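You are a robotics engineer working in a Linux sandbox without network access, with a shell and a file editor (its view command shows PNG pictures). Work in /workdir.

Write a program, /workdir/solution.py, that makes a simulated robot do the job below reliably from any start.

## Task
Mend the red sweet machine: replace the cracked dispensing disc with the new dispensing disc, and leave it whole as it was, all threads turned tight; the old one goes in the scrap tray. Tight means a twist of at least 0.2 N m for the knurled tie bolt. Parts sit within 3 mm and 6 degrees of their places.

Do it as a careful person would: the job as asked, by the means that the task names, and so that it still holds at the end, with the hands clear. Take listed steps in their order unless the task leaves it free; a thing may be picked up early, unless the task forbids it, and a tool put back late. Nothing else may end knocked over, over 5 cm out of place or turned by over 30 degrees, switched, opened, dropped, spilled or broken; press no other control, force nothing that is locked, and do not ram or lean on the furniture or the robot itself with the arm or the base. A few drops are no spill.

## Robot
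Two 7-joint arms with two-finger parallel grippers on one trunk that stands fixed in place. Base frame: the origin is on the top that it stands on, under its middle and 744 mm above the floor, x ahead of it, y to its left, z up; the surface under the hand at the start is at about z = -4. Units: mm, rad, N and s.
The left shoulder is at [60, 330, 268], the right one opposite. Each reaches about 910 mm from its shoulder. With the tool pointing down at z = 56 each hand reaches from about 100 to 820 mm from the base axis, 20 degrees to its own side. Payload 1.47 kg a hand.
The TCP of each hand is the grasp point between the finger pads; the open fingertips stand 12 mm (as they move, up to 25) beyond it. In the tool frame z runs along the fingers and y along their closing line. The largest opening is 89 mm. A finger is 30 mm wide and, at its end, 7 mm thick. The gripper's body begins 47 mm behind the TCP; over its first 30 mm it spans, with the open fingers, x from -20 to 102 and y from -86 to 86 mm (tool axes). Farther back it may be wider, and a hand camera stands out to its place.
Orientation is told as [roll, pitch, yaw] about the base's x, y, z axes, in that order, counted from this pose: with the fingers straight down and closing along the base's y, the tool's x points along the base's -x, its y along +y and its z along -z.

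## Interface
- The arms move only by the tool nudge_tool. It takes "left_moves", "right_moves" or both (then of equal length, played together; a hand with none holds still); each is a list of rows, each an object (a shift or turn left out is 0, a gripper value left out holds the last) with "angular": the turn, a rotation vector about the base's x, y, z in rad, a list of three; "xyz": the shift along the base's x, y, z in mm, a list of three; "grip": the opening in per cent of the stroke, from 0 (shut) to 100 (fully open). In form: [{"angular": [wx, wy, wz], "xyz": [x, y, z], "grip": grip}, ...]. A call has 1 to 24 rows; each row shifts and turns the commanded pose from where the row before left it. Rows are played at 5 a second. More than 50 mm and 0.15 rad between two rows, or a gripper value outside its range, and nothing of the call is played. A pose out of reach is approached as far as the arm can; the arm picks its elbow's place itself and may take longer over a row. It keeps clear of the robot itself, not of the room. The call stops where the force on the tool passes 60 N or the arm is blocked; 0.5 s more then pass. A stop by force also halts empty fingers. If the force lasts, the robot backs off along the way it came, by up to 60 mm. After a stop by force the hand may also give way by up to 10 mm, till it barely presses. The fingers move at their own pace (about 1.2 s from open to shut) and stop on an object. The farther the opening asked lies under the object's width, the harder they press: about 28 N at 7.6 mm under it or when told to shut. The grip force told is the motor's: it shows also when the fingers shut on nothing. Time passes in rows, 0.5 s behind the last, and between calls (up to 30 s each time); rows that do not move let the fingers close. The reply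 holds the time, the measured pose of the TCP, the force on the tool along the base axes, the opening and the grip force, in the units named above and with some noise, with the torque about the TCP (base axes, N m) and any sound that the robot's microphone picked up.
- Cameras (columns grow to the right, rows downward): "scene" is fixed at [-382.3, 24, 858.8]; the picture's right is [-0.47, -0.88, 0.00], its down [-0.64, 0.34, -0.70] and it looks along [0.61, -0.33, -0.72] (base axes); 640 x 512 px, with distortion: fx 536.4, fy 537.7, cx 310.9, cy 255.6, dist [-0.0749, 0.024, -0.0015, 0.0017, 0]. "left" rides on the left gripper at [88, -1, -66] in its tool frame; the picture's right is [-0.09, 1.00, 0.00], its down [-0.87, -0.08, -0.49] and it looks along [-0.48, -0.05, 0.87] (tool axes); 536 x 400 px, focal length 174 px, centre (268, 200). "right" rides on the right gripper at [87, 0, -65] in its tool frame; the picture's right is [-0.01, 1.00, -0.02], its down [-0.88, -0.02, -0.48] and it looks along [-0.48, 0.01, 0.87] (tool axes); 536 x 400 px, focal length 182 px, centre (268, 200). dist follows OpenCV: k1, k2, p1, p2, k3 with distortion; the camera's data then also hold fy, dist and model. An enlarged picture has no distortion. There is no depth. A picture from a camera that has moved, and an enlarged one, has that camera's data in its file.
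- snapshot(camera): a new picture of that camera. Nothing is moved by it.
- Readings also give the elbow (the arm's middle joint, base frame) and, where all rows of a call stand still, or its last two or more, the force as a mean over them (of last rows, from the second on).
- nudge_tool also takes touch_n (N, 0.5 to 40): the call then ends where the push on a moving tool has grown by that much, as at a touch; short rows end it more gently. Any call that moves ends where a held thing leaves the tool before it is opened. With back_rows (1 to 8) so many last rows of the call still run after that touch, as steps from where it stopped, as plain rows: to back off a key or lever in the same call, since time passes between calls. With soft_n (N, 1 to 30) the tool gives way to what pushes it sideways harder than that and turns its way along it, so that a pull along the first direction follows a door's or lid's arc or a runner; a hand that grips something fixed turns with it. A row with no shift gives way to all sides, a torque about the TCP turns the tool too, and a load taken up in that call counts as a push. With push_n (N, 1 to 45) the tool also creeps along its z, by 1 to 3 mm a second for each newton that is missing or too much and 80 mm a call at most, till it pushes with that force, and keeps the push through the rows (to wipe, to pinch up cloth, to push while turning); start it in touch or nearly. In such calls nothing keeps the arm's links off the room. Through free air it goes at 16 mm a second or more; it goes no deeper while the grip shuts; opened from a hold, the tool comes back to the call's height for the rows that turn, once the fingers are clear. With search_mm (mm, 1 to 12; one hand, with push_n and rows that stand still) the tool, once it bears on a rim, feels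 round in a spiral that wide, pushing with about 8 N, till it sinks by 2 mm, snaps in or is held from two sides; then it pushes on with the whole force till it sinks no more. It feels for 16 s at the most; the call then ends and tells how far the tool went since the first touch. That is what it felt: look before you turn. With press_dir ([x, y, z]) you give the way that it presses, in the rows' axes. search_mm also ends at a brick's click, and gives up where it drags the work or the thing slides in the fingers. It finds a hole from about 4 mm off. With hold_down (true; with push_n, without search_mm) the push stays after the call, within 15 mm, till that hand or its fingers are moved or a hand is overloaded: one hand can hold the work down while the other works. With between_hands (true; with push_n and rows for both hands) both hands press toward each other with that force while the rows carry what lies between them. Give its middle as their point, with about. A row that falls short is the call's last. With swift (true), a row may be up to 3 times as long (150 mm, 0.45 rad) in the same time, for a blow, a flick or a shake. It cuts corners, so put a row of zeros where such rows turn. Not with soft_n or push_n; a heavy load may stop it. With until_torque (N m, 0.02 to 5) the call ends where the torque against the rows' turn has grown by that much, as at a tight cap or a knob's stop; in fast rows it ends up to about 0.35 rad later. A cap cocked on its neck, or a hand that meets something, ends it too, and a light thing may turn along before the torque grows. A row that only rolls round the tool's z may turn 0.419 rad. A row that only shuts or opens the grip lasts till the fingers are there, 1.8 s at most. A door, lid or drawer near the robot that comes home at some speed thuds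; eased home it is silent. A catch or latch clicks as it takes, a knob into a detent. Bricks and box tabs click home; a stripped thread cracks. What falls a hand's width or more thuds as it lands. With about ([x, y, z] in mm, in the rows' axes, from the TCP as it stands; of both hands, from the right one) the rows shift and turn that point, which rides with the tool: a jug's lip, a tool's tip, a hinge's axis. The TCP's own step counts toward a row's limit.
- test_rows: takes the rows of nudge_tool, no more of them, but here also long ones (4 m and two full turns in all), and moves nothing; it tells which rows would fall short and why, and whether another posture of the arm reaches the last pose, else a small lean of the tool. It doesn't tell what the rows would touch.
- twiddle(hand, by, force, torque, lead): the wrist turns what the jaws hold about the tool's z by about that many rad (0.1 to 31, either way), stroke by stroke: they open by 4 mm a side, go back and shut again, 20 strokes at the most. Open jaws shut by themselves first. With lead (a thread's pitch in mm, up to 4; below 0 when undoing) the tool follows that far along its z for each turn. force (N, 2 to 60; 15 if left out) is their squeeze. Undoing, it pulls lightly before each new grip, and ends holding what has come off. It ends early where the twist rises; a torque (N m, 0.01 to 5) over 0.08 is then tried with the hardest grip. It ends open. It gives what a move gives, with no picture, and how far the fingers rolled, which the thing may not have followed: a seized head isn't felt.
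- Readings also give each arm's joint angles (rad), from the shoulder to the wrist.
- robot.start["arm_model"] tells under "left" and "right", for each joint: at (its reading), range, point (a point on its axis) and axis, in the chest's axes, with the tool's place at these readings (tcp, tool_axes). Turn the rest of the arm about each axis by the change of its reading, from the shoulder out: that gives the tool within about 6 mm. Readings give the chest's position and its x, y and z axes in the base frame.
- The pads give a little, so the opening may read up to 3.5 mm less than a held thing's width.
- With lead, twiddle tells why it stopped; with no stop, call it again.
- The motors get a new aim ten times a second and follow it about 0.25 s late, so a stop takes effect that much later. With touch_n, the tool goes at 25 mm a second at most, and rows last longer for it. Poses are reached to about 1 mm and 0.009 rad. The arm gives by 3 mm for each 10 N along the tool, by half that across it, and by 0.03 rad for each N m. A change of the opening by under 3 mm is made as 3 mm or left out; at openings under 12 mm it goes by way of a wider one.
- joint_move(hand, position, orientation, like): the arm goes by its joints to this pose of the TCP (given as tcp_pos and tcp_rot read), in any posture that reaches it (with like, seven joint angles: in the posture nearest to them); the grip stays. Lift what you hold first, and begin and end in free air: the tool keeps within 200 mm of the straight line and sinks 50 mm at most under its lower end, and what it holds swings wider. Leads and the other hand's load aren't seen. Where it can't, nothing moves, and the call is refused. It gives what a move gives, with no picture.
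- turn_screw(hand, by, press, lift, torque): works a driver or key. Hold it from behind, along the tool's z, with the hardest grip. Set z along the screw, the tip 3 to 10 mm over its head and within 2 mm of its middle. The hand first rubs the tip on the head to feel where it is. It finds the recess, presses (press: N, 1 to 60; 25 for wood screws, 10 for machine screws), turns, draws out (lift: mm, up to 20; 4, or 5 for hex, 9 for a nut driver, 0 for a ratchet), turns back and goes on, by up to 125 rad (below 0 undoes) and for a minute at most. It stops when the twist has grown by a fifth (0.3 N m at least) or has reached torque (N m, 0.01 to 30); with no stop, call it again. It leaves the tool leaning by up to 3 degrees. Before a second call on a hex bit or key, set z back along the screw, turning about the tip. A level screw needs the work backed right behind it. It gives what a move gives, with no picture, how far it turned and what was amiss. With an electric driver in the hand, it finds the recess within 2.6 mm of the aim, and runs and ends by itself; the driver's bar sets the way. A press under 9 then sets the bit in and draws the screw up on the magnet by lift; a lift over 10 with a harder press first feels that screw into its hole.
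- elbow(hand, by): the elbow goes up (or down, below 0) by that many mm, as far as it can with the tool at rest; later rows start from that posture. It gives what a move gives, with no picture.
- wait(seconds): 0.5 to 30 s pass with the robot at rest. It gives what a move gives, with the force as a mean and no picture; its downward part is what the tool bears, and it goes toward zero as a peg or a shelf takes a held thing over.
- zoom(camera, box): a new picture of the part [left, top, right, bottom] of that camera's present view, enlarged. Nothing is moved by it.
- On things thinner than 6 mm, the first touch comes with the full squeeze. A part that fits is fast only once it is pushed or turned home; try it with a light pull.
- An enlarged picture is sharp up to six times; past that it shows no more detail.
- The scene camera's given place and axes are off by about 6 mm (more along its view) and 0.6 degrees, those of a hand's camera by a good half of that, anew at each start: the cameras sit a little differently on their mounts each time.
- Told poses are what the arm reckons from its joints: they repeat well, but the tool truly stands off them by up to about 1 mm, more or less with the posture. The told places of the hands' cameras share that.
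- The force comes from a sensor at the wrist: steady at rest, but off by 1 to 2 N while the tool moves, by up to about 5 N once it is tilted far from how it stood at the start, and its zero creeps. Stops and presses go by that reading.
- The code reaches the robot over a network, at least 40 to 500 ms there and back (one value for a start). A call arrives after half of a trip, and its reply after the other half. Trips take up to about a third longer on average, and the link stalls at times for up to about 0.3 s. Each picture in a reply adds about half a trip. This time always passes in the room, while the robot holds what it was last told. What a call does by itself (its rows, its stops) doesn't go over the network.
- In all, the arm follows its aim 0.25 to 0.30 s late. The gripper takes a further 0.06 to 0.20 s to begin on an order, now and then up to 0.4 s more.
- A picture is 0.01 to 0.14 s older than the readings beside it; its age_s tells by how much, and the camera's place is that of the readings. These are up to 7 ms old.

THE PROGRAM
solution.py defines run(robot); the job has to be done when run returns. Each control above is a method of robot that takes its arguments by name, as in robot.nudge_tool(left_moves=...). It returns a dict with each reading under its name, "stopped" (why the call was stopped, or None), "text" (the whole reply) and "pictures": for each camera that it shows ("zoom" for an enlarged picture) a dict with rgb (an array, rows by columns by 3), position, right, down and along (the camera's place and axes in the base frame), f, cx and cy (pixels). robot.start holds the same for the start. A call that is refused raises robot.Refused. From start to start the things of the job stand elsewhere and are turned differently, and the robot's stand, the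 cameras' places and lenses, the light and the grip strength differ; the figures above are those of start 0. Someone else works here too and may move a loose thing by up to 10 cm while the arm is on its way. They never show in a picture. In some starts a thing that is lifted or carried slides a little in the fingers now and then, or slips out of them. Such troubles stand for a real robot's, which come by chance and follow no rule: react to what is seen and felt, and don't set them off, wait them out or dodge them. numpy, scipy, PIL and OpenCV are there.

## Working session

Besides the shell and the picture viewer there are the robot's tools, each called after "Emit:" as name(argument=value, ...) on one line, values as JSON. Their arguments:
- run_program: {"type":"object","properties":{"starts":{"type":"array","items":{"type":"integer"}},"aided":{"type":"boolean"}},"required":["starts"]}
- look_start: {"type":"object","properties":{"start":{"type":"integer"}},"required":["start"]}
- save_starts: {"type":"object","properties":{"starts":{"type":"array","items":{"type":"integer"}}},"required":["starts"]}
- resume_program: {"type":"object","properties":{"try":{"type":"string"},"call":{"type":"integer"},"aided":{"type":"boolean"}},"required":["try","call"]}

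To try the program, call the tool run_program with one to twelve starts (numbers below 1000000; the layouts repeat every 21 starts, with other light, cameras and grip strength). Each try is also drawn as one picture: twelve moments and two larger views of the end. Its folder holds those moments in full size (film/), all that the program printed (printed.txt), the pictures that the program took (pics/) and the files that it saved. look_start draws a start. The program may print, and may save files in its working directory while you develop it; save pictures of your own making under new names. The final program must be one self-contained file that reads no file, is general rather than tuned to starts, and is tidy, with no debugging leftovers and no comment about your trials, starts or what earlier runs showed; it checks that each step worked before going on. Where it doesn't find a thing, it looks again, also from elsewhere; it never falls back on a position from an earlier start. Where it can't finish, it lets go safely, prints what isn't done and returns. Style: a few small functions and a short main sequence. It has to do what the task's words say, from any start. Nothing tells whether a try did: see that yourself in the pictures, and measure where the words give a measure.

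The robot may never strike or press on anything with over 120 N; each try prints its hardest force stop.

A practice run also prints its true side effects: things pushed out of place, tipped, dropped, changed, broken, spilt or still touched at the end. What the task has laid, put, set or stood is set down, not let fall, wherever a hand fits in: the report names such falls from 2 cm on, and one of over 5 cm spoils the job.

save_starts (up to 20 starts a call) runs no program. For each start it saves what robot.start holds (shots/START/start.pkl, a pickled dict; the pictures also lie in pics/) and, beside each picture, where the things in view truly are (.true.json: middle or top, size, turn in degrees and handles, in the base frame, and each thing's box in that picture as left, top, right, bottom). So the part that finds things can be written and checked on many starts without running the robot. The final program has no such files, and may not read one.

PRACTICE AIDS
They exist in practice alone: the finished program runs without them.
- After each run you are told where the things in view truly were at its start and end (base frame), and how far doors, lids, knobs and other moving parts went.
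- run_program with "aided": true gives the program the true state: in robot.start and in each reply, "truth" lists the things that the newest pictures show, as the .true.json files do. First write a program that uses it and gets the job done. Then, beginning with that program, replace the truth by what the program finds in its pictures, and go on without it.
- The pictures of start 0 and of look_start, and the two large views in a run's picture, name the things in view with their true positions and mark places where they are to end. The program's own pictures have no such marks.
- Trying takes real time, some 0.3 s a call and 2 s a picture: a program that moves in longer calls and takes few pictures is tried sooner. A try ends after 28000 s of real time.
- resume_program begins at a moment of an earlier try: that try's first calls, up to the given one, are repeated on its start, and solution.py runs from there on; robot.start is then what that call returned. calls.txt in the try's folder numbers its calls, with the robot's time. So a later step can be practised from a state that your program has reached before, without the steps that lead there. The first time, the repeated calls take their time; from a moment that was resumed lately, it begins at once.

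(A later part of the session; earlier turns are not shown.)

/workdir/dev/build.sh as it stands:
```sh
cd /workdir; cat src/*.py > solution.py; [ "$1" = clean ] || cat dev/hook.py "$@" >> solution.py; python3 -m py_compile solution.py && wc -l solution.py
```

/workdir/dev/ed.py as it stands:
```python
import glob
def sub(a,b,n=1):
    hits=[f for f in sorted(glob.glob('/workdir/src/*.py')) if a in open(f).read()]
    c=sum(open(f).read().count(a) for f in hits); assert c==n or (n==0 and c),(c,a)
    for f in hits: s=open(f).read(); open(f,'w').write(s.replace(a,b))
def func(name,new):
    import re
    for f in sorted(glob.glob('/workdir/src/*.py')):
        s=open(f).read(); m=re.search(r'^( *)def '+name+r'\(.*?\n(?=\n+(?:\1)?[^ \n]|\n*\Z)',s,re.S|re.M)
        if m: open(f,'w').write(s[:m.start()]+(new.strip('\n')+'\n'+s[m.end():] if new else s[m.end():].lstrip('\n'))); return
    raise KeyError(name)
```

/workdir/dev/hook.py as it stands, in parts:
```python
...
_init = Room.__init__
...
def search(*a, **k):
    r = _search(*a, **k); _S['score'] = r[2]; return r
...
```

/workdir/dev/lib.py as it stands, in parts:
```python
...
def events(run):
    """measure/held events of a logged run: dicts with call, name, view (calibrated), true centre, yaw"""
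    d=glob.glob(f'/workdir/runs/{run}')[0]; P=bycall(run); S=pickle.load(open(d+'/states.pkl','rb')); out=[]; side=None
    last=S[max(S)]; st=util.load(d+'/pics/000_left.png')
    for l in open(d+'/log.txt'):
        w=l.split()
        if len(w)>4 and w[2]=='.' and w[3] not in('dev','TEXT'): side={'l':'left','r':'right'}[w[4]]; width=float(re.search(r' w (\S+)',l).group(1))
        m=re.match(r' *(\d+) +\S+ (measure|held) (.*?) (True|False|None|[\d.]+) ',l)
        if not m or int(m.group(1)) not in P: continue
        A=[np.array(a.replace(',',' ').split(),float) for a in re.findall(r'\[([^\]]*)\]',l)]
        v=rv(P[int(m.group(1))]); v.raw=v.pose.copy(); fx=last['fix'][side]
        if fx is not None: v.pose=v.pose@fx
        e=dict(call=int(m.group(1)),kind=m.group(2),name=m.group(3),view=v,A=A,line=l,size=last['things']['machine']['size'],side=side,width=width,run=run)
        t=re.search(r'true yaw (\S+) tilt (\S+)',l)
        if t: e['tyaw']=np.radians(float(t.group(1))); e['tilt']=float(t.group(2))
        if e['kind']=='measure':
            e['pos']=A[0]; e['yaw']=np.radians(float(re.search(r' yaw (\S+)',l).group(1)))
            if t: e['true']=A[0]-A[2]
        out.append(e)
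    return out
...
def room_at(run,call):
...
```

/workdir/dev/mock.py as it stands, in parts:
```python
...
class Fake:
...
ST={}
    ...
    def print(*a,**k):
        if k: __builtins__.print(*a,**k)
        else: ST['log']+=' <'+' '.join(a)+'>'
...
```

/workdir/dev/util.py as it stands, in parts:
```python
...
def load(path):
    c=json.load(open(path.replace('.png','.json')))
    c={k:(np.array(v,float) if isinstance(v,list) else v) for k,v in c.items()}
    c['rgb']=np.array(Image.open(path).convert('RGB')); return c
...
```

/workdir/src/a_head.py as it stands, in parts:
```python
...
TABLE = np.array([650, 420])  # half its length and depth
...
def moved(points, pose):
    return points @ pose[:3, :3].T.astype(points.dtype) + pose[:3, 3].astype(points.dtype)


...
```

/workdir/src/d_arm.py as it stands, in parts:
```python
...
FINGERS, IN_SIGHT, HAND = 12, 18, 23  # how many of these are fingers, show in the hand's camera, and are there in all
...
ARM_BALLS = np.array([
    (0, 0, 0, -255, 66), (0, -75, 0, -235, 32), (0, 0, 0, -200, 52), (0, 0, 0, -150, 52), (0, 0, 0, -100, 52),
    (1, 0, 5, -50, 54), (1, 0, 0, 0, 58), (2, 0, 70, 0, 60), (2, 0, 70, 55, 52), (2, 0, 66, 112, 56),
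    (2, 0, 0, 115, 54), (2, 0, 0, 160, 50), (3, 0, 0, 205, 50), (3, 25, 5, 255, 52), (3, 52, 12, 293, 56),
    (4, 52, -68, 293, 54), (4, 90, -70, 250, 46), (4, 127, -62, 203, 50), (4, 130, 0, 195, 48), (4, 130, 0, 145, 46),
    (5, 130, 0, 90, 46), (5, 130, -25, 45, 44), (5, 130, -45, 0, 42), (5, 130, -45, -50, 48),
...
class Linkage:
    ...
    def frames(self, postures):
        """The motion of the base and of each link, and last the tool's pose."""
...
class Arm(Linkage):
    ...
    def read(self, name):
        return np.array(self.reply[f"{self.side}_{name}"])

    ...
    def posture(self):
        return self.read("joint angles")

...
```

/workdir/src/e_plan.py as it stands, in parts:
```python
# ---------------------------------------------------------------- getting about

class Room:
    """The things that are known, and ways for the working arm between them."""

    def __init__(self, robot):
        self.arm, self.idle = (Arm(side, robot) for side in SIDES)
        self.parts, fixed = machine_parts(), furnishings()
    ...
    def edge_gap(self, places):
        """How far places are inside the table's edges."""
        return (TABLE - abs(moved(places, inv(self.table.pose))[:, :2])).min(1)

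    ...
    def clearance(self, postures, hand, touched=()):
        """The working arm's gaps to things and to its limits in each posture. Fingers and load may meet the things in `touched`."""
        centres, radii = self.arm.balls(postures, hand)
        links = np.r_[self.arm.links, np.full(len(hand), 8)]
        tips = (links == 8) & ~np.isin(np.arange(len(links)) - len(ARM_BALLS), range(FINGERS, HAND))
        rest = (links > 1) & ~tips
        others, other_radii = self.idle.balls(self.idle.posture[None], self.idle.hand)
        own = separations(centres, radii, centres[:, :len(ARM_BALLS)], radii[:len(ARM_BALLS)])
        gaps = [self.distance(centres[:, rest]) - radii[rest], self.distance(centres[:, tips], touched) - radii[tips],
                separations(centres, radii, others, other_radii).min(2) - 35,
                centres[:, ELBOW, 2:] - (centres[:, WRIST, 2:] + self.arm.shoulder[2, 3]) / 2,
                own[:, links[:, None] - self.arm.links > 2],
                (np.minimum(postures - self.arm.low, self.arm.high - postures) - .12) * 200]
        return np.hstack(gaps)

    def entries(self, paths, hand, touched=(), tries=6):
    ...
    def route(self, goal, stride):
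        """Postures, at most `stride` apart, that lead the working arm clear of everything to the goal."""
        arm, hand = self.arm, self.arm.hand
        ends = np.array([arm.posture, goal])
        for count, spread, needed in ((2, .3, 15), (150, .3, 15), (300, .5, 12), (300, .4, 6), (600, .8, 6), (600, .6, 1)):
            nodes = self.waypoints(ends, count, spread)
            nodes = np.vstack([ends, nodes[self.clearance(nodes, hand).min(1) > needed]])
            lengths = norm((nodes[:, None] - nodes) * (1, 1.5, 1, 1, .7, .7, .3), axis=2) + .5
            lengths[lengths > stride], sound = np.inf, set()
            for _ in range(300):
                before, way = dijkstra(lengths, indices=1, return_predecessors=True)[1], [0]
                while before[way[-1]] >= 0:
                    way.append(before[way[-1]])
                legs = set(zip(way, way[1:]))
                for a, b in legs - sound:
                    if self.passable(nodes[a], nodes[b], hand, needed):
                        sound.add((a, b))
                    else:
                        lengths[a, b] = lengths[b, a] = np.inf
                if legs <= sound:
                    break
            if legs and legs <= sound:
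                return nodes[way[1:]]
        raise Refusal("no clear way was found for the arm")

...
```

```bash
cd /workdir; cat dev/mock.py | cut -c1-240; cat dev/both.sh
```

```text
"""kinematic dry run of the plan on the surveyed layouts"""
exec(open('/workdir/dev/lib.py').read())
import pickle,os,traceback
cv2.setNumThreads(1)
class Fake:
    class Refused(Exception): pass
    def __init__(s,start): s.start=start
def setq(a,q):
    T=a.frames(q[None])[0,8]; a.reply=dict(a.reply); k=a.side
    a.reply.update({k+'_joint angles':q,k+'_tcp_pos':T[:3,3],k+'_tcp_rot':Rotation.from_matrix((T@DOWN)[:3,:3]).as_euler('xyz')})
ST={}
def jump(a,q): ST['jumps']+=1; ST['path']+=abs(q-a.posture).max(); setq(a,q); return True
def nudge(a,shift,turn=(0,0,0),pace=40,swing=.14,opening=None,**st):
    if opening: a.reply[a.side+'_grip_width']=opening
    hit=st.get('touch_n') and a.load is not None
    if hit and abs(shift[2]+85)<1e-6: shift=-45*UP
    T=a.tool; q=a.posture[None]
    for k in np.linspace(0,1,3+int(norm(turn)*4)):
        P=frame(turn=np.multiply(turn,k))@T; P[:3,3]=T[:3,3]+np.multiply(shift,k); q,ok=a.steer(q,P,4)
    if not ok[0] or (q<a.low).any() or (q>a.high).any(): ST['log']+=' !LIMIT'+str((a.posture,q[0],ok[0],np.array(turn)))
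    setq(a,q[0])
    if 'until_torque' in st: ST['wound']=ST.get('wound',0)+abs(turn[2]); return ST['wound']>33
    return bool(hit)
def grip(a,w):
    a.load=None; a.reply[a.side+'_grip_width']=w or ST['part'].width
Arm.jump,Arm.nudge,Arm.grip=jump,nudge,grip
import copy
Arm.look=lambda *a:copy.copy(ST['V'][0])
def locate(views,edges,reach,*a): assert len(edges)>20 and len(reach)==6; return np.eye(4),1
def refine(model,spread,slacks,shown=None): model(spread*0); ST['log']+=' cal'*bool(shown); return spread*0
_pick=pick
def pick(room,part,grasp,*a):
    ST['part']=part; ST['log']+=' %s:%s%d'%(room.arm.side[0].upper(),part.name.split()[0][:3],round(np.degrees(np.arcsin(grasp[2,0])))); _pick(room,part,grasp,*a)
_rk=reach_knob
def reach_knob(*a):
    ST['part']=a[0].bolt; r=_rk(*a); ST['log']+=' knob%.1f'%r; return r
_survey=look_for
def look_around(room):
    for c in util.survey(ST['s'])[0]:
        if c['cam']=='scene': continue
        v=View(c); l=c['read']; k=c['cam']; T=frame(l[k+'_tcp_pos'],Rotation.from_euler('xyz',l[k+'_tcp_rot']).as_rotvec())@DOWN
        f=hand_balls(89)[:IN_SIGHT]; v.hide(moved(f[:,:3],T),f[:,3]); room.views.append(v)
    ST['V']=room.views
def look_for(room,m=None):
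    f=f"/tmp/W{ST['s']}.pkl"
    if os.path.exists(f):
        look_around(room)
        for t in room.things: t.pose,t.size=pickle.load(open(f,'rb'))[t.name]
    else:
        v=Room.visit; Room.visit=lambda *a,**k:None
        try: _survey(room,room.machine)
        finally: Room.visit=v
        pickle.dump({t.name:(t.pose,t.size) for t in room.things},open(f,'wb'))
    T={**util.truth(ST['s']),**util.survey(ST['s'])[1]}
    for t,n in((room.machine,'sweet machine lid'),(room.new,'new dispensing disc'),(room.tray,'gum scrap'),(room.leaflet,'leaflet'),(room.stand,'bolt stand')):
        if t.pose is None: ST['log']+=' NO-'+t.name
        elif n in T and norm(t.pose[:2,3]-(T[n].get('centre') or T[n]['top'])[:2])>14: ST['log']+=' BAD-'+t.name
    return True
survey=look_for
_nt=note_turn_of
def note_turn_of(room,part,*a):
    part.pose=frame(part.pose[:3,3])@spin(np.radians({**util.truth(ST['s']),**util.survey(ST['s'])[1]}['brush plate']['yaw'])); return _nt(room,part,*a)
_route=Room.route
def route(self,goal,*a):
    try: return _route(self,goal,*a)
    except Trouble:
        ends=np.array([self.arm.posture,goal]); P=np.linspace(*ends,15); ST['log']+=' NOROUTE'
        print(ST['s'],ST['log'][-30:],a,ends[0],why(self,ends[0],n=2),'\n   ',ends[1],why(self,ends[1],n=2),'\n   ',self.clearance(P,self.arm.hand).min(1).round(),why(self,P[self.clearance(P,self.arm.hand).min(1).argmin()],n=1),file=open('/
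        v,self.views=self.views,[]; pickle.dump(dict(side=self.arm.side,goal=goal,stride=a,replies=(self.arm.reply,self.idle.reply),load=self.arm.load and (self.arm.load.name,self.arm.load.held),things={x.name:(x.pose,x.size) for x in self.
        raise
Room.route=route
if __name__=='__main__':
  for s in map(int,sys.argv[1:]):
    ST.update(s=s,jumps=0,path=0,log=''); t=time.time()
    def print(*a,**k):
        if k: __builtins__.print(*a,**k)
        else: ST['log']+=' <'+' '.join(a)+'>'
    run(Fake(util.survey(s)[2][0]))
    print(s,ST['log'],'| jumps',ST['jumps'],'rad',round(ST['path']),'cpu',round(time.time()-t),flush=True)
export OMP_NUM_THREADS=1 OPENBLAS_NUM_THREADS=1
f=$1; shift; printf '%s\n' "$@" | xargs -P2 -n1 python3 $f 2>&1 | sort -n -s -k1,1 | grep -v -e Gimbal -e "^  " | sed "s/<Mishap: the arm does not get into the posture that it needs.>/!/g" | cut -c1-330
```

```bash
cd /workdir; cp -r src dev/src_036; python3 - <<'E'
s=open('dev/mock.py').read()
s=s.replace("def jump(a,q): ST['jumps']+=1;","""_init=Room.__init__
def init(r,*a): _init(r,*a); ST['room']=r
Room.__init__=init
def jump(a,q):
    if a.load:
        P=np.linspace(a.posture,q,20); g=ST['room'].edge_gap((a.frames(P)[:,8]@a.load.held)[:,:3,3]); d=abs(q-a.posture).max()
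        ST['carry']=ST.get('carry',0)+d*np.array([1,(g<60).mean(),(g<0).mean()])
    ST['jumps']+=1;""")
s=s.replace("'cpu',round(time.time()-t)","'carry',ST.get('carry',np.zeros(3)).round(1),'cpu',round(time.time()-t)")
open('dev/mock.py','w').write(s)
E
cat > /tmp/edge.py <<'E'
import sys; sys.path.insert(0,'/workdir/dev')
from lib import *
for d in sorted(glob.glob('/workdir/runs/03[056]_*'),key=lambda d:int(d.split('start')[1])%21):
    run=d.split('/')[-1]; room=room_at(run,200); A={'l':room.arm if room.arm.side=='left' else room.idle,'r':room.arm if room.arm.side=='right' else room.idle}
    last={}; loaded=False; tot=np.zeros(3); tp=0; prevw={}
    for l in open(d+'/log.txt'):
        w=l.split()
        if len(w)>4 and w[2]=='.' and w[3] in('joint','nudge'):
            t=float(w[1]); wd=float(re.search(r' w (\S+)',l).group(1)); s=w[4]
            p=np.array(re.search(r'> \[([^\]]*)\]',l).group(1).split(),float)
            if w[3]=='nudge' and w[5]=='1r' and s in prevw and abs(wd-prevw[s])>5: loaded=wd<prevw[s] and wd>1
            if wd<1: loaded=False
            if w[3]=='joint' and loaded and s in last:
                g=room.edge_gap(np.linspace(last[s],p,20)); tot+=(t-tp)*np.array([1,(g<70).mean(),(g<0).mean()])
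            last[s]=p; prevw[s]=wd; tp=t
    print(run,int(run.split('start')[1])%21,tot.round(1))
E
python3 /tmp/edge.py
```

```text
030_start126 0 [47.3  0.   0. ]
036_start147 0 [41.2  0.   0. ]
030_start127 1 [43.9  0.   0. ]
036_start148 1 [36.5  0.   0. ]
035_start106 1 [40.9  0.   0. ]
036_start149 2 [33.3  0.   0. ]
030_start128 2 [31.3  0.   0. ]
036_start150 3 [37.3  0.   0. ]
030_start129 3 [33.3  0.   0. ]
030_start130 4 [41.7  0.   0. ]
036_start151 4 [48.3  0.   0. ]
035_start25 4 [34.7  0.   0. ]
030_start131 5 [42.3  0.3  0. ]
036_start152 5 [48.6  0.4  0. ]
036_start153 6 [44.9  0.8  0. ]
030_start132 6 [49.3  2.6  0. ]
036_start154 7 [30.7  0.   0. ]
030_start133 7 [31.8  0.   0. ]
030_start134 8 [70.2  2.6  0.2]
036_start155 8 [78.3  4.4  2.1]
030_start135 9 [38.8  0.   0. ]
036_start156 9 [40.2  0.   0. ]
030_start136 10 [45.  0.  0.]
030_start137 11 [47.  0.  0.]
035_start138 12 [35.6  1.2  0. ]
035_start139 13 [38.1  0.8  0. ]
035_start140 14 [40.9  1.1  0. ]
035_start141 15 [37.9  2.8  0. ]
035_start142 16 [35.9  0.   0. ]
035_start143 17 [51.8  4.6  1.3]
035_start144 18 [30.  0.  0.]
035_start145 19 [18.1  1.6  0. ]
035_start40 19 [68.4  0.7  0. ]
036_start166 19 [95.9 24.1  5.8]
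036_start145 19 [51.8  1.1  0. ]
035_start146 20 [33.7  0.2  0. ]
```

```bash
cd /workdir; bash dev/both.sh dev/mock.py 50 59 61 57 | cut -c1-3,100-; python3 - <<'E'
import sys; sys.path.insert(0,'dev')
from ed import *
sub("return (TABLE - abs(moved(places, inv(self.table.pose))[:, :2])).min(1)","return (TABLE - abs(moved(places, inv(self.table.pose))[..., :2])).min(-1)")
sub("""        return np.hstack(gaps)
""","""        if len(hand) > HAND:  # a load is better carried over the table than beside it
            gaps.append(np.maximum(13, self.edge_gap(centres[:, len(ARM_BALLS) + HAND:]) - 20))
        return np.hstack(gaps)
""")
sub("((2, .3, 15), (150, .3, 15), (300, .5, 12), (300, .4, 6), (600, .8, 6), (600, .6, 1))","ROADMAPS")
sub('''# ---------------------------------------------------------------- getting about

''','''# ---------------------------------------------------------------- getting about

# Ever wider searches for a way: how many waypoints, their spread, and the gap to keep.
ROADMAPS = (2, .3, 15), (150, .3, 15), (300, .5, 15), (300, .5, 12), (300, .4, 6), (600, .8, 6), (600, .6, 1)


''')
E
bash dev/both.sh dev/mock.py 50 59 61 57 | cut -c1-3,100-
```

```text
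50 0 R:tie-50 knob-5.6 | jumps 62 rad 86 carry [26.2  5.5  2.1] cpu 36
57 e-50 knob-5.6 | jumps 46 rad 49 carry [13.1  0.7  0. ] cpu 29
59 0 R:lid0 R:tie-50 knob-5.6 | jumps 56 rad 56 carry [15.9  1.1  0. ] cpu 28
61 d0 R:tie-50 knob-3.0 | jumps 67 rad 78 carry [27.4  1.1  0. ] cpu 38
50 d0 R:tie-50 knob-5.6 | jumps 67 rad 87 carry [30.3  0.   0. ] cpu 42
57 e-50 knob-5.6 | jumps 48 rad 50 carry [13.9  0.   0. ] cpu 30
59 lo0 R:lid0 R:tie-50 knob-5.6 | jumps 54 rad 60 carry [17.4  0.   0. ] cpu 28
61 d0 R:tie-50 knob-3.0 | jumps 71 rad 77 carry [26.4  0.   0. ] cpu 40
```

```bash
cd /workdir; bash dev/both.sh dev/mock.py 42 43 44 45 46 48 49 51 52 53 54 55 56 58 60 62
```

```text
42  cal knob5.6 R:tie-50 R:lid0 R:glo0 R:col0 R:bru-17 R:cra17 R:new32 R:bru-17 R:col0 R:glo0 R:lid0 R:tie-50 knob-5.6 | jumps 51 rad 61 carry [21.5  0.   0. ] cpu 29
43  NOROUTE cal knob5.6 R:tie-50 R:lid0 R:glo0 R:col0 R:bru0 R:cra0 R:new0 R:bru0 R:col0 R:glo0 R:lid0 R:tie-50 knob-5.6 | jumps 50 rad 56 carry [14.8  0.   0. ] cpu 32
44  cal knob5.6 R:tie-50 R:lid0 R:glo0 R:col0 R:bru0 R:cra-17 R:new0 R:bru0 R:col0 R:glo0 R:lid0 R:tie-50 knob-5.6 | jumps 45 rad 67 carry [16.7  0.   0. ] cpu 27
45  cal knob5.6 L:tie-50 L:lid0 L:glo0 L:col0 L:bru-32 L:cra-17 L:new-32 L:bru-32 L:col0 L:glo0 L:lid0 L:tie-50 knob-5.6 | jumps 48 rad 60 carry [19.1  0.   0. ] cpu 29
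46  cal knob3.0 R:tie-50 R:lid0 R:glo0 R:col0 R:bru0 R:cra0 R:new-17 R:bru0 R:col0 R:glo0 R:lid0 R:tie-50 knob-3.0 !LIMIT(array([ 0.44, -0.14,  0.89,  2.12,  0.12,  1.12,  0.22]), array([ 0.02, -0.32,  1.24,  2.11,  0.33,  1.16,  3.06]), np.True_, array([-0., -0., -3.])) !LIMIT(array([ 0.47, -0.14,  0.87,  2.12,  0.12,  1.12,  0
48  NOROUTE cal knob5.6 L:tie-50 L:lid0 L:glo0 L:col0 L:bru0 L:cra0 L:new0 L:bru0 L:col0 L:glo0 L:lid0 L:tie-50 knob-5.6 | jumps 49 rad 53 carry [15.4  0.   0. ] cpu 29
49  cal knob5.6 L:tie-50 L:lid0 L:glo0 L:col0 L:bru17 L:cra17 L:new-17 L:bru-17 L:col0 L:glo0 L:lid0 L:tie-50 knob-5.6 | jumps 48 rad 62 carry [23.3  0.   0. ] cpu 38
51  cal knob5.6 L:tie-50 L:lid0 L:glo0 L:col0 L:bru0 L:cra0 L:new0 L:bru0 L:col0 L:glo0 L:lid0 L:tie-50 knob-5.6 | jumps 49 rad 54 carry [15.6  0.   0. ] cpu 29
52  cal knob5.6 R:tie-50 R:lid0 R:glo0 R:col0 R:bru0 R:cra0 R:new0 R:bru0 R:col0 R:glo0 R:lid0 R:tie-50 knob-5.6 | jumps 51 rad 66 carry [19.7  0.   0. ] cpu 48
53  cal knob5.6 L:tie-50 L:lid0 L:glo0 L:col0 L:bru0 L:cra0 L:new-32 L:bru0 L:col0 L:glo0 L:lid0 L:tie-50 knob-5.6 | jumps 56 rad 67 carry [23.5  0.   0. ] cpu 37
54  NOROUTE cal knob5.6 R:tie-50 R:lid0 R:glo0 R:col0 R:bru0 R:cra32 R:new0 R:bru0 R:col0 R:glo0 R:lid0 R:tie-50 knob-5.6 | jumps 45 rad 45 carry [11.9  0.   0. ] cpu 34
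55  cal knob5.6 R:tie-50 R:lid0 R:glo0 R:col0 R:bru0 R:cra-17 R:new-32 R:bru0 R:col0 R:glo0 R:lid0 R:tie-50 knob-5.6 | jumps 47 rad 54 carry [16.1  0.   0. ] cpu 26
56  BAD-new disc cal knob5.6 R:tie-50 R:lid0 R:glo0 R:col0 R:bru0 R:cra32 R:new0 R:bru0 R:col0 R:glo0 R:lid0 R:tie-50 knob-5.6 | jumps 44 rad 57 carry [19.6  0.   0. ] cpu 26
58  cal knob5.6 R:tie-50 R:lid0 R:glo0 R:col0 R:bru0 R:cra0 R:new-32 R:bru0 R:col0 R:glo0 R:lid0 R:tie-50 knob-5.6 | jumps 46 rad 59 carry [19.6  0.   0. ] cpu 26
60  cal knob5.6 R:tie-50 R:lid0 R:glo0 R:col0 R:bru0 R:cra0 R:new0 R:bru0 R:col0 R:glo0 R:lid0 R:tie-50 knob-5.6 | jumps 45 rad 53 carry [17.3  0.   0. ] cpu 27
62  cal knob5.6 R:tie-50 R:lid0 R:glo0 R:col0 R:bru0 R:cra0 R:new0 R:bru0 R:col0 R:glo0 R:lid0 R:tie-50 knob-5.6 | jumps 45 rad 55 carry [15.7  0.   0. ] cpu 29
```

```bash
cd /workdir; bash dev/build.sh clean; python3 -m pyflakes solution.py 2>&1 | head; awk 'length>130' solution.py | wc -l; awk '{print length}' solution.py | sort -n | tail -3; grep -n "#" solution.py | cut -c1-170; grep -n "open(\|pickle\|truth\|print(" solution.py; python3 - <<'E'
import ast,collections,re
s=open('/workdir/solution.py').read(); t=ast.parse(s)
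names=[n.name for n in ast.walk(t) if isinstance(n,(ast.FunctionDef,ast.ClassDef))]+[x.id for n in t.body if isinstance(n,ast.Assign) for x in ast.walk(n) if isinstance(x,ast.Name) and isinstance(x.ctx,ast.Store)]+[a.asname or a.name for n in t.body if isinstance(n,(ast.Import,ast.ImportFrom)) for a in n.names]
print([n for n in names if len(re.findall(r'\b'+n+r'\b',s))<2])
print(sorted([(n.end_lineno-n.lineno+1,n.name) for n in ast.walk(t) if isinstance(n,ast.FunctionDef)])[-8:])
for f in ast.walk(t):
    if isinstance(f,ast.FunctionDef):
        used={n.id for n in ast.walk(f) if isinstance(n,ast.Name) and isinstance(n.ctx,ast.Load)}
        un=[a.arg for a in f.args.args if a.arg not in used and a.arg!='self']+[n.id for n in ast.walk(f) if isinstance(n,ast.Name) and isinstance(n.ctx,ast.Store) and n.id not in used and n.id!='_']
        if un: print(f.name,un)
E
```

```text
1331 solution.py
python3.13: No module named pyflakes
1
128
130
132
20:TABLE = np.array([650, 420])  # half its length and depth
21:THREAD = 5.5  # how far the tie bolt screws in; its pitch is 1 mm
22:TIGHT = .2  # N m
23:HOLD_DOWN = 9  # the push (N) that keeps the machine from turning with the bolt
74:# ---------------------------------------------------------------- what the things look like
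75:# An outline is a list of edge points: place, direction of the edge, side from which it shows.
142:    repeat: float = 0  # the turn after which it looks the same again; 0 for a round thing
145:    least: float = .2  # the agreement from which it counts as seen
146:    loose: float = .8  # how closely it keeps to its outline
147:    rest: tuple = (0, 0)  # its height and lean when it lies on the table
148:    tumble: float = 0  # how far it may lean from that after a fall, on either face
149:    guises: list = ()  # other outlines that it may then show
150:    askew: bool = False  # it has come to lie so, or is hard to get at
172:    seat: float = 0  # its height over the table when it is fitted
173:    rise: float = 0  # how far it has to rise to come free
174:    holds: list = ()  # (width, fingertip poses): first the usual hold, then those for when it lies askew
175:    yaw: float = 0  # how it was turned in the machine
178:    hold: int = 0  # which of the holds is in use
179:    held: np.ndarray = None  # its pose in the tool frame while it is carried
266:# ---------------------------------------------------------------- seeing
403:# ---------------------------------------------------------------- the arms
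419:FINGERS, IN_SIGHT, HAND = 12, 18, 23  # how many of these are fingers, show in the hand's camera, and are there in all
420:ELBOW, WRIST = 14, 24  # among the arm's balls
421:ORDINARY = (-PI, -PI, -2, .45, -PI, -1, -PI), (PI, PI, 2, 4, PI, PI, PI)  # postures that the robot takes as asked
423:# Balls that fill the folded right arm: joints before the ball, its place from the shoulder, its radius.
486:        self.missed = []  # postures that it has lately failed to get into
573:# ---------------------------------------------------------------- getting about
575:# Ever wider searches for a way: how many waypoints, their spread, and the gap to keep.
621:        if len(hand) > HAND:  # a load is better carried over the table than beside it
729:# ---------------------------------------------------------------- finding things
841:    if thing is room.bolt:  # its shaft may be hidden, and it is too thin to tell its distance
843:    if thing is room.plate and apart(thing.pose, room.collar.pose) < 30:  # the collar hides its rim
900:        pose = pose @ frame(heights.min() * UP) @ lean(PI)  # what shows is its underside
902:        pose = pose @ part.faces[1]  # its two ends are alike
956:    if part is room.bolt:  # only a slide along it shows
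966:# ---------------------------------------------------------------- moving parts
985:    if part.upturned:  # on its edge, so that it sinks onto its underside as the fingers leave
1190:# ---------------------------------------------------------------- the thread
1218:    for stroke in [sense * 1.5] + [longest] * int(5 + 7 * 2 * PI / abs(longest)):  # a quarter turn centres the knob
1277:# ---------------------------------------------------------------- the job
1312:            print(f"Mishap: {trouble}.")
1331:        print("Not done:", step.__name__.replace("_", " "), "the", thing.name)
['run']
[(21, 'parking'), (21, 'recover'), (21, 'sightings'), (22, 'study'), (23, 'look_for'), (24, 'route'), (27, 'machine_parts'), (32, 'move')]
```

```bash
cd /workdir; awk 'length>126 {print FILENAME": "length": "$0}' src/*.py; python3 - <<'E'
import sys; sys.path.insert(0,'dev')
from ed import *
sub("""The working arm's gaps to things and to its limits in each posture. Fingers and load may meet the things in `touched`.""","""The working arm's gaps to things and to its limits in each posture. Fingers and load may meet `touched` things.""")
E
bash dev/build.sh clean
```

```text
src/b_shapes.py: 127:         Part("tie bolt", np.vstack([rings((14.3, 16), (14.3, 16, 1), (14.3, 0, 1), (3, -103.5, 1), (2.2, -122.6, 1)), *sides]),
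src/b_shapes.py: 128:         Part("globe", rings((51, 83), (54, 83), (54, 71, 1), (51, 71, -1), (61.5, 54), (61.5, 29, 1), (51, 12, 1), (51, 0, -1)),
src/b_shapes.py: 127:                     (17, pinches(49.5, 33, 4, [0], tilts[1:])), (8, lean(PI) @ pinches(55, 0, -18, [0], (-1, -.75, .75, 1)))]),
src/b_shapes.py: 130:                                        placed(oblong(12.4, 8.8, 25.6, 4), brush)]), [drum(46, 0, 26)], 2 * PI, seat=96.8, rise=15,
src/b_shapes.py: 127:         Thing("table", np.vstack([oblong(*TABLE, 0, 35), *neighbours]), [block((0, 0, -500), (3e3, 3e3, 500))], PI, least=.15),
src/b_shapes.py: 128:         Thing("wall", None, [block((0, 895, 0), (3e3, 500, 3e3))] + [block((x, 0, 0), (500, 420, 300)) for x in (-1300, 1300)]),
src/e_plan.py: 132:         """The working arm's gaps to things and to its limits in each posture. Fingers and load may meet the things in `touched`."""
1331 solution.py
```

Emit:
run_program(starts=[157,158,159,160,161,162,163,164,165,167,176,187])

```text
start 157: the program ran to its end; ended at 783 s after 402 calls; force stops 0; side effects: none; picture: runs/037_start157/film.png
truly, at the start (base frame, mm): sweet machine body middle [311.0, -73.0, 48.0], turned 44.0 degrees; new dispensing disc middle [308.0, 145.0, 5.0], turned -172.0 degrees; brush plate middle [305.0, -67.0, 100.0], turned 44.0 degrees; globe collar middle [305.0, -67.0, 91.0], turned 44.0 degrees; sweet machine globe middle [305.0, -67.0, 140.0], turned 44.0 degrees; sweet machine lid middle [305.0, -67.0, 194.0], turned 44.0 degrees; knurled tie bolt middle [305.0, -67.0, 159.0], turned 44.0 degrees; cracked dispensing disc middle [305.0, -67.0, 88.0], turned 44.0 degrees; gum scrap top [116.0, 107.0, -5.0], turned 120.0 degrees;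 bolt stand middle [219.0, 213.0, 20.0], turned 129.0 degrees
truly, at the end (base frame, mm): sweet machine body middle [308.0, -78.0, 48.0], turned 45.0 degrees; new dispensing disc middle [302.0, -72.0, 88.0], turned -74.0 degrees; brush plate middle [384.0, 104.0, 3.0], turned -122.0 degrees; globe collar middle [341.0, -246.0, 7.0], turned -135.0 degrees; sweet machine globe middle [476.0, -26.0, 32.0], turned 44.0 degrees; sweet machine lid middle [534.0, -281.0, 10.0], turned -8.0 degrees; knurled tie bolt middle [483.0, -169.0, 0.0], turned 140.0 degrees; cracked dispensing disc middle [114.0, 106.0, 9.0], turned 80.0 degrees; gum scrap top [115.0, 107.0, -5.0], turned 120.0 degrees; bolt stand middle [219.0, 214.0, 20.0], turned 129.0 degrees; scrap tray middle [115.0, 107.0, 5.0], turned 120.0 degrees
Mishap: the brush plate slipped out of the fingers.
Mishap: the brush plate is hard to get at.
Mishap: the brush plate is hard to get at.
Mishap: the brush plate is hard to get at.
Mishap: the arm does not get into the posture that it needs.
Mishap: the brush plate is not where it should be.
Mishap: the brush plate slipped out of the fingers.
Mishap: the brush plate does not go into its seat.
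Not done: fit the brush plate
Not done: fit the collar
Not done: fit the globe
Not done: fit the lid
Not done: fit the tie bolt
Not done: tighten the tie bolt

start 158: the program ran to its end; ended at 849 s after 425 calls; force stops 0; side effects: none; picture: runs/037_start158/film.png
truly, at the start (base frame, mm): sweet machine body middle [201.0, 67.0, 55.0], turned -29.0 degrees; new dispensing disc middle [-13.0, 197.0, 12.0], turned 134.0 degrees; brush plate middle [205.0, 74.0, 109.0], turned -29.0 degrees; globe collar middle [205.0, 74.0, 99.0], turned -29.0 degrees; sweet machine globe middle [205.0, 74.0, 150.0], turned -29.0 degrees; sweet machine lid middle [205.0, 74.0, 205.0], turned -29.0 degrees; knurled tie bolt middle [205.0, 74.0, 169.0], turned -29.0 degrees; cracked dispensing disc middle [205.0, 74.0, 97.0], turned -29.0 degrees; gum scrap top [224.0, -208.0, 1.0], turned -103.0 degrees; leaflet middle [469.0, 357.0, 136.0], turned -77.0 degrees
truly, at the end (base frame, mm): sweet machine body middle [200.0, 66.0, 55.0], turned -29.0 degrees; new dispensing disc middle [204.0, 73.0, 97.0], turned -149.0 degrees; brush plate middle [205.0, 75.0, 109.0], turned -30.0 degrees; globe collar middle [205.0, 74.0, 99.0], turned -29.0 degrees; sweet machine globe middle [205.0, 75.0, 150.0], turned -30.0 degrees; sweet machine lid middle [205.0, 74.0, 205.0], turned -29.0 degrees; knurled tie bolt middle [204.0, 74.0, 169.0], turned -108.0 degrees; cracked dispensing disc middle [223.0, -212.0, 16.0], turned -23.0 degrees; gum scrap top [225.0, -209.0, 1.0], turned -103.0 degrees
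Mishap: the brush plate slipped out of the fingers.
Mishap: the brush plate slipped out of the fingers.
Mishap: the fingers met something on their way to the brush plate.
Mishap: the fingers did not close on the brush plate.

start 159: the program ran to its end; ended at 596 s after 309 calls; force stops 0; side effects: none; picture: runs/037_start159/film.png
truly, at the start (base frame, mm): sweet machine body middle [474.0, -196.0, 55.0], turned -13.0 degrees; new dispensing disc middle [643.0, -360.0, 11.0], turned -13.0 degrees; brush plate middle [476.0, -187.0, 109.0], turned -13.0 degrees; globe collar middle [476.0, -187.0, 100.0], turned -13.0 degrees; sweet machine globe middle [476.0, -187.0, 151.0], turned -13.0 degrees; sweet machine lid middle [476.0, -187.0, 207.0], turned -13.0 degrees; knurled tie bolt middle [476.0, -187.0, 171.0], turned -13.0 degrees; cracked dispensing disc middle [476.0, -187.0, 97.0], turned -13.0 degrees; gum scrap top [882.0, -245.0, 0.0], turned -12.0 degrees; leaflet middle [429.0, 101.0, 136.0], turned -6.0 degrees
truly, at the end (base frame, mm): sweet machine body middle [474.0, -196.0, 55.0], turned -13.0 degrees; new dispensing disc middle [476.0, -187.0, 97.0], turned -13.0 degrees; brush plate middle [476.0, -187.0, 109.0], turned -13.0 degrees; globe collar middle [477.0, -187.0, 100.0], turned -16.0 degrees; sweet machine globe middle [477.0, -187.0, 151.0], turned -13.0 degrees; sweet machine lid middle [477.0, -187.0, 207.0], turned -12.0 degrees; knurled tie bolt middle [476.0, -187.0, 171.0], turned -88.0 degrees; cracked dispensing disc middle [881.0, -247.0, 15.0], turned 88.0 degrees; gum scrap top [882.0, -245.0, 0.0], turned -12.0 degrees; leaflet middle [429.0, 101.0, 136.0], turned -6.0 degrees

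start 160: the program ran to its end; ended at 607 s after 328 calls; force stops 0; side effects: none; picture: runs/037_start160/film.png
truly, at the start (base frame, mm): sweet machine body middle [181.0, -147.0, 49.0], turned -174.0 degrees; new dispensing disc middle [-35.0, -231.0, 6.0], turned 15.0 degrees; brush plate middle [182.0, -156.0, 102.0], turned -174.0 degrees; globe collar middle [182.0, -156.0, 92.0], turned -174.0 degrees; sweet machine globe middle [182.0, -156.0, 142.0], turned -174.0 degrees; sweet machine lid middle [182.0, -156.0, 197.0], turned -174.0 degrees; knurled tie bolt middle [182.0, -156.0, 161.0], turned -174.0 degrees; cracked dispensing disc middle [182.0, -156.0, 90.0], turned -174.0 degrees; gum scrap top [227.0, -381.0, -5.0], turned -86.0 degrees; scrap tray middle [227.0, -381.0, 6.0], turned -86.0 degrees
truly, at the end (base frame, mm): sweet machine body middle [181.0, -147.0, 49.0], turned -174.0 degrees; new dispensing disc middle [181.0, -156.0, 90.0], turned -54.0 degrees; brush plate middle [181.0, -156.0, 102.0], turned -175.0 degrees; globe collar middle [181.0, -155.0, 92.0], turned -175.0 degrees; sweet machine globe middle [181.0, -155.0, 142.0], turned -175.0 degrees; sweet machine lid middle [181.0, -155.0, 197.0], turned -175.0 degrees; knurled tie bolt middle [182.0, -156.0, 161.0], turned -44.0 degrees; cracked dispensing disc middle [228.0, -382.0, 10.0], turned 174.0 degrees; gum scrap top [228.0, -382.0, -5.0], turned -86.0 degrees; scrap tray middle [228.0, -382.0, 6.0], turned -86.0 degrees

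start 161: the program ran to its end; ended at 643 s after 330 calls; force stops 0; side effects: none; picture: runs/037_start161/film.png
truly, at the start (base frame, mm): sweet machine body middle [617.0, -235.0, 54.0], turned 7.0 degrees; new dispensing disc middle [722.0, -409.0, 9.0], turned -75.0 degrees; brush plate middle [615.0, -227.0, 109.0], turned 7.0 degrees; globe collar middle [615.0, -227.0, 99.0], turned 7.0 degrees; sweet machine globe middle [615.0, -227.0, 151.0], turned 7.0 degrees; sweet machine lid middle [615.0, -227.0, 207.0], turned 7.0 degrees; knurled tie bolt middle [615.0, -227.0, 171.0], turned 7.0 degrees; cracked dispensing disc middle [615.0, -227.0, 96.0], turned 7.0 degrees; gum scrap top [869.0, -231.0, -2.0], turned -16.0 degrees; leaflet middle [352.0, 84.0, 127.0], turned -3.0 degrees
truly, at the end (base frame, mm): sweet machine body middle [617.0, -235.0, 54.0], turned 5.0 degrees; new dispensing disc middle [616.0, -227.0, 96.0], turned 126.0 degrees; brush plate middle [616.0, -226.0, 109.0], turned 6.0 degrees; globe collar middle [615.0, -227.0, 99.0], turned 8.0 degrees; sweet machine globe middle [616.0, -227.0, 151.0], turned 7.0 degrees; sweet machine lid middle [616.0, -228.0, 207.0], turned 6.0 degrees; knurled tie bolt middle [616.0, -227.0, 171.0], turned 30.0 degrees; cracked dispensing disc middle [868.0, -228.0, 13.0], turned 4.0 degrees; gum scrap top [869.0, -231.0, -2.0], turned -16.0 degrees; leaflet middle [352.0, 84.0, 127.0], turned -3.0 degrees; bolt stand middle [834.0, -367.0, 25.0], turned -46.0 degrees; scrap tray middle [869.0, -231.0, 9.0], turned -16.0 degrees
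Mishap: the tie bolt slipped out of the fingers.

start 162: the program ran to its end; ended at 761 s after 324 calls; force stops 0; side effects: none; picture: runs/037_start162/film.png
truly, at the start (base frame, mm): sweet machine body middle [424.0, -326.0, 46.0], turned 15.0 degrees; new dispensing disc middle [458.0, -61.0, 4.0], turned 16.0 degrees; brush plate middle [422.0, -318.0, 98.0], turned 15.0 degrees; globe collar middle [422.0, -318.0, 89.0], turned 15.0 degrees; sweet machine globe middle [422.0, -318.0, 138.0], turned 15.0 degrees; sweet machine lid middle [422.0, -318.0, 191.0], turned 15.0 degrees; knurled tie bolt middle [422.0, -318.0, 157.0], turned 15.0 degrees; cracked dispensing disc middle [422.0, -318.0, 87.0], turned 15.0 degrees; gum scrap top [351.0, 75.0, -5.0], turned 82.0 degrees
truly, at the end (base frame, mm): sweet machine body middle [422.0, -325.0, 46.0], turned 16.0 degrees; new dispensing disc middle [420.0, -317.0, 87.0], turned 16.0 degrees; brush plate middle [420.0, -316.0, 98.0], turned 16.0 degrees; globe collar middle [419.0, -316.0, 89.0], turned 14.0 degrees; sweet machine globe middle [420.0, -316.0, 138.0], turned 16.0 degrees; sweet machine lid middle [420.0, -317.0, 191.0], turned 16.0 degrees; knurled tie bolt middle [420.0, -317.0, 157.0], turned 161.0 degrees; cracked dispensing disc middle [350.0, 79.0, 9.0], turned 62.0 degrees; gum scrap top [351.0, 75.0, -5.0], turned 82.0 degrees

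start 163: the program ran to its end; ended at 665 s after 335 calls; force stops 0; side effects: none; picture: runs/037_start163/film.png
truly, at the start (base frame, mm): sweet machine body middle [157.0, -112.0, 49.0], turned -164.0 degrees; new dispensing disc middle [132.0, -443.0, 7.0], turned 117.0 degrees; brush plate middle [160.0, -120.0, 101.0], turned -164.0 degrees; globe collar middle [160.0, -120.0, 92.0], turned -164.0 degrees; sweet machine globe middle [160.0, -120.0, 141.0], turned -164.0 degrees; sweet machine lid middle [160.0, -120.0, 195.0], turned -164.0 degrees; knurled tie bolt middle [160.0, -120.0, 160.0], turned -164.0 degrees; cracked dispensing disc middle [160.0, -120.0, 90.0], turned -164.0 degrees; gum scrap top [235.0, -595.0, -3.0], turned -85.0 degrees; leaflet middle [467.0, -66.0, 128.0], turned -75.0 degrees
truly, at the end (base frame, mm): sweet machine body middle [158.0, -113.0, 49.0], turned -164.0 degrees; new dispensing disc middle [160.0, -121.0, 90.0], turned -164.0 degrees; brush plate middle [160.0, -122.0, 102.0], turned -164.0 degrees; globe collar middle [161.0, -121.0, 92.0], turned -163.0 degrees; sweet machine globe middle [160.0, -121.0, 141.0], turned -163.0 degrees; sweet machine lid middle [161.0, -120.0, 195.0], turned -167.0 degrees; knurled tie bolt middle [160.0, -121.0, 160.0], turned -123.0 degrees; cracked dispensing disc middle [235.0, -596.0, 11.0], turned -5.0 degrees; gum scrap top [235.0, -595.0, -3.0], turned -85.0 degrees; leaflet middle [467.0, -66.0, 128.0], turned -75.0 degrees
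Mishap: the cracked disc slipped out of the fingers.

start 164: the program ran to its end; ended at 765 s after 383 calls; force stops 0; side effects: none; picture: runs/037_start164/film.png
truly, at the start (base frame, mm): sweet machine body middle [121.0, -116.0, 45.0], turned 94.0 degrees; new dispensing disc middle [319.0, -41.0, 4.0], turned -55.0 degrees; brush plate middle [113.0, -116.0, 96.0], turned 94.0 degrees; globe collar middle [113.0, -116.0, 87.0], turned 94.0 degrees; sweet machine globe middle [113.0, -116.0, 135.0], turned 94.0 degrees; sweet machine lid middle [113.0, -116.0, 187.0], turned 94.0 degrees; knurled tie bolt middle [113.0, -116.0, 153.0], turned 94.0 degrees; cracked dispensing disc middle [113.0, -116.0, 85.0], turned 94.0 degrees; gum scrap top [307.0, 216.0, -6.0], turned 37.0 degrees; bolt stand middle [506.0, 62.0, 23.0], turned 99.0 degrees
truly, at the end (base frame, mm): sweet machine body middle [119.0, -114.0, 45.0], turned 92.0 degrees; new dispensing disc middle [110.0, -114.0, 85.0], turned -26.0 degrees; brush plate middle [111.0, -115.0, 96.0], turned 91.0 degrees; globe collar middle [110.0, -115.0, 87.0], turned 89.0 degrees; sweet machine globe middle [109.0, -115.0, 135.0], turned 88.0 degrees; sweet machine lid middle [110.0, -114.0, 187.0], turned 93.0 degrees; knurled tie bolt middle [111.0, -114.0, 153.0], turned -12.0 degrees; cracked dispensing disc middle [309.0, 215.0, 8.0], turned 57.0 degrees; gum scrap top [307.0, 215.0, -6.0], turned 37.0 degrees
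Mishap: the fingers did not close on the globe.

start 165: the program ran to its end; ended at 692 s after 342 calls; force stops 0; side effects: none; picture: runs/037_start165/film.png
truly, at the start (base frame, mm): sweet machine body middle [475.0, -179.0, 49.0], turned -27.0 degrees; new dispensing disc middle [630.0, -341.0, 8.0], turned 105.0 degrees; brush plate middle [478.0, -172.0, 100.0], turned -27.0 degrees; globe collar middle [478.0, -172.0, 91.0], turned -27.0 degrees; sweet machine globe middle [478.0, -172.0, 139.0], turned -27.0 degrees; sweet machine lid middle [478.0, -172.0, 191.0], turned -27.0 degrees; knurled tie bolt middle [478.0, -172.0, 157.0], turned -27.0 degrees; cracked dispensing disc middle [478.0, -172.0, 89.0], turned -27.0 degrees; gum scrap top [663.0, -179.0, -1.0], turned -101.0 degrees; leaflet middle [353.0, 91.0, 125.0], turned -20.0 degrees
truly, at the end (base frame, mm): sweet machine body middle [472.0, -177.0, 49.0], turned -23.0 degrees; new dispensing disc middle [475.0, -169.0, 89.0], turned 96.0 degrees; brush plate middle [475.0, -169.0, 100.0], turned -23.0 degrees; globe collar middle [476.0, -170.0, 91.0], turned -22.0 degrees; sweet machine globe middle [476.0, -171.0, 139.0], turned -26.0 degrees; sweet machine lid middle [476.0, -170.0, 191.0], turned -21.0 degrees; knurled tie bolt middle [475.0, -169.0, 157.0], turned -152.0 degrees; cracked dispensing disc middle [663.0, -187.0, 12.0], turned -1.0 degrees; gum scrap top [664.0, -179.0, -1.0], turned -101.0 degrees; leaflet middle [353.0, 91.0, 125.0], turned -20.0 degrees; scrap tray middle [664.0, -179.0, 10.0], turned -101.0 degrees

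start 167: the program ran to its end; ended at 634 s after 327 calls; force stops 1, the hardest at 107 N; side effects: none; picture: runs/037_start167/film.png
truly, at the start (base frame, mm): sweet machine body middle [421.0, -130.0, 45.0], turned 108.0 degrees; new dispensing disc middle [401.0, 27.0, 4.0], turned -138.0 degrees; brush plate middle [413.0, -133.0, 96.0], turned 108.0 degrees; globe collar middle [413.0, -133.0, 87.0], turned 108.0 degrees; sweet machine globe middle [413.0, -133.0, 135.0], turned 108.0 degrees; sweet machine lid middle [413.0, -133.0, 187.0], turned 108.0 degrees; knurled tie bolt middle [413.0, -133.0, 154.0], turned 108.0 degrees; cracked dispensing disc middle [413.0, -133.0, 85.0], turned 108.0 degrees; gum scrap top [262.0, 149.0, -6.0], turned 88.0 degrees; scrap tray middle [262.0, 149.0, 5.0], turned 88.0 degrees; bolt stand middle [518.0, 227.0, 24.0], turned 142.0 degrees
truly, at the end (base frame, mm): sweet machine body middle [418.0, -131.0, 45.0], turned 108.0 degrees; new dispensing disc middle [410.0, -133.0, 85.0], turned 108.0 degrees; brush plate middle [410.0, -133.0, 96.0], turned 108.0 degrees; globe collar middle [409.0, -134.0, 87.0], turned 106.0 degrees; sweet machine globe middle [409.0, -133.0, 135.0], turned 119.0 degrees; sweet machine lid middle [409.0, -133.0, 187.0], turned 107.0 degrees; knurled tie bolt middle [410.0, -133.0, 154.0], turned -121.0 degrees; cracked dispensing disc middle [262.0, 150.0, 8.0], turned 148.0 degrees; gum scrap top [262.0, 149.0, -6.0], turned 88.0 degrees
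Mishap: stopped in row 1 (right hand): the force on the tool passed its limit at 107 N (the readings are from after the stop); the commanded pose is now the measured one.

start 176: the program ran to its end; ended at 814 s after 384 calls; force stops 0; side effects: none; picture: runs/037_start176/film.png
truly, at the start (base frame, mm): sweet machine body middle [193.0, -176.0, 51.0], turned 72.0 degrees; new dispensing disc middle [205.0, 8.0, 7.0], turned 57.0 degrees; brush plate middle [185.0, -173.0, 105.0], turned 72.0 degrees; globe collar middle [185.0, -173.0, 95.0], turned 72.0 degrees; sweet machine globe middle [185.0, -173.0, 146.0], turned 72.0 degrees; sweet machine lid middle [185.0, -173.0, 202.0], turned 72.0 degrees; knurled tie bolt middle [185.0, -173.0, 166.0], turned 72.0 degrees; cracked dispensing disc middle [185.0, -173.0, 93.0], turned 72.0 degrees; gum scrap top [87.0, 161.0, -3.0], turned 96.0 degrees
truly, at the end (base frame, mm): sweet machine body middle [193.0, -175.0, 51.0], turned 72.0 degrees; new dispensing disc middle [184.0, -172.0, 93.0], turned 72.0 degrees; brush plate middle [185.0, -172.0, 105.0], turned 72.0 degrees; globe collar middle [185.0, -172.0, 95.0], turned 107.0 degrees; sweet machine globe middle [185.0, -171.0, 146.0], turned 76.0 degrees; sweet machine lid middle [185.0, -172.0, 202.0], turned 71.0 degrees; knurled tie bolt middle [185.0, -173.0, 166.0], turned -27.0 degrees; cracked dispensing disc middle [85.0, 159.0, 12.0], turned 16.0 degrees; gum scrap top [87.0, 161.0, -3.0], turned 96.0 degrees
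Mishap: the arm does not get into the posture that it needs.
Mishap: the collar slipped out of the fingers.
Mishap: the arm does not get into the posture that it needs.

start 187: the program ran to its end; ended at 768 s after 430 calls; force stops 0; side effects: none; picture: runs/037_start187/film.png
truly, at the start (base frame, mm): sweet machine body middle [28.0, -169.0, 48.0], turned -138.0 degrees; new dispensing disc middle [-83.0, -407.0, 6.0], turned 111.0 degrees; brush plate middle [33.0, -175.0, 98.0], turned -138.0 degrees; globe collar middle [33.0, -175.0, 89.0], turned -138.0 degrees; sweet machine globe middle [33.0, -175.0, 137.0], turned -138.0 degrees; sweet machine lid middle [33.0, -175.0, 190.0], turned -138.0 degrees; knurled tie bolt middle [33.0, -175.0, 156.0], turned -138.0 degrees; cracked dispensing disc middle [33.0, -175.0, 87.0], turned -138.0 degrees; gum scrap top [130.0, -609.0, -4.0], turned -72.0 degrees; leaflet middle [325.0, -18.0, 126.0], turned -91.0 degrees
truly, at the end (base frame, mm): sweet machine body middle [27.0, -171.0, 48.0], turned -138.0 degrees; new dispensing disc middle [32.0, -177.0, 87.0], turned -18.0 degrees; brush plate middle [32.0, -177.0, 99.0], turned -137.0 degrees; globe collar middle [32.0, -176.0, 89.0], turned -137.0 degrees; sweet machine globe middle [33.0, -176.0, 137.0], turned -143.0 degrees; sweet machine lid middle [33.0, -176.0, 190.0], turned -138.0 degrees; knurled tie bolt middle [33.0, -177.0, 156.0], turned -86.0 degrees; cracked dispensing disc middle [129.0, -609.0, 10.0], turned 90.0 degrees; gum scrap top [130.0, -609.0, -4.0], turned -72.0 degrees; leaflet middle [325.0, -18.0, 126.0], turned -91.0 degrees
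Mishap: the arm does not get into the posture that it needs.
```

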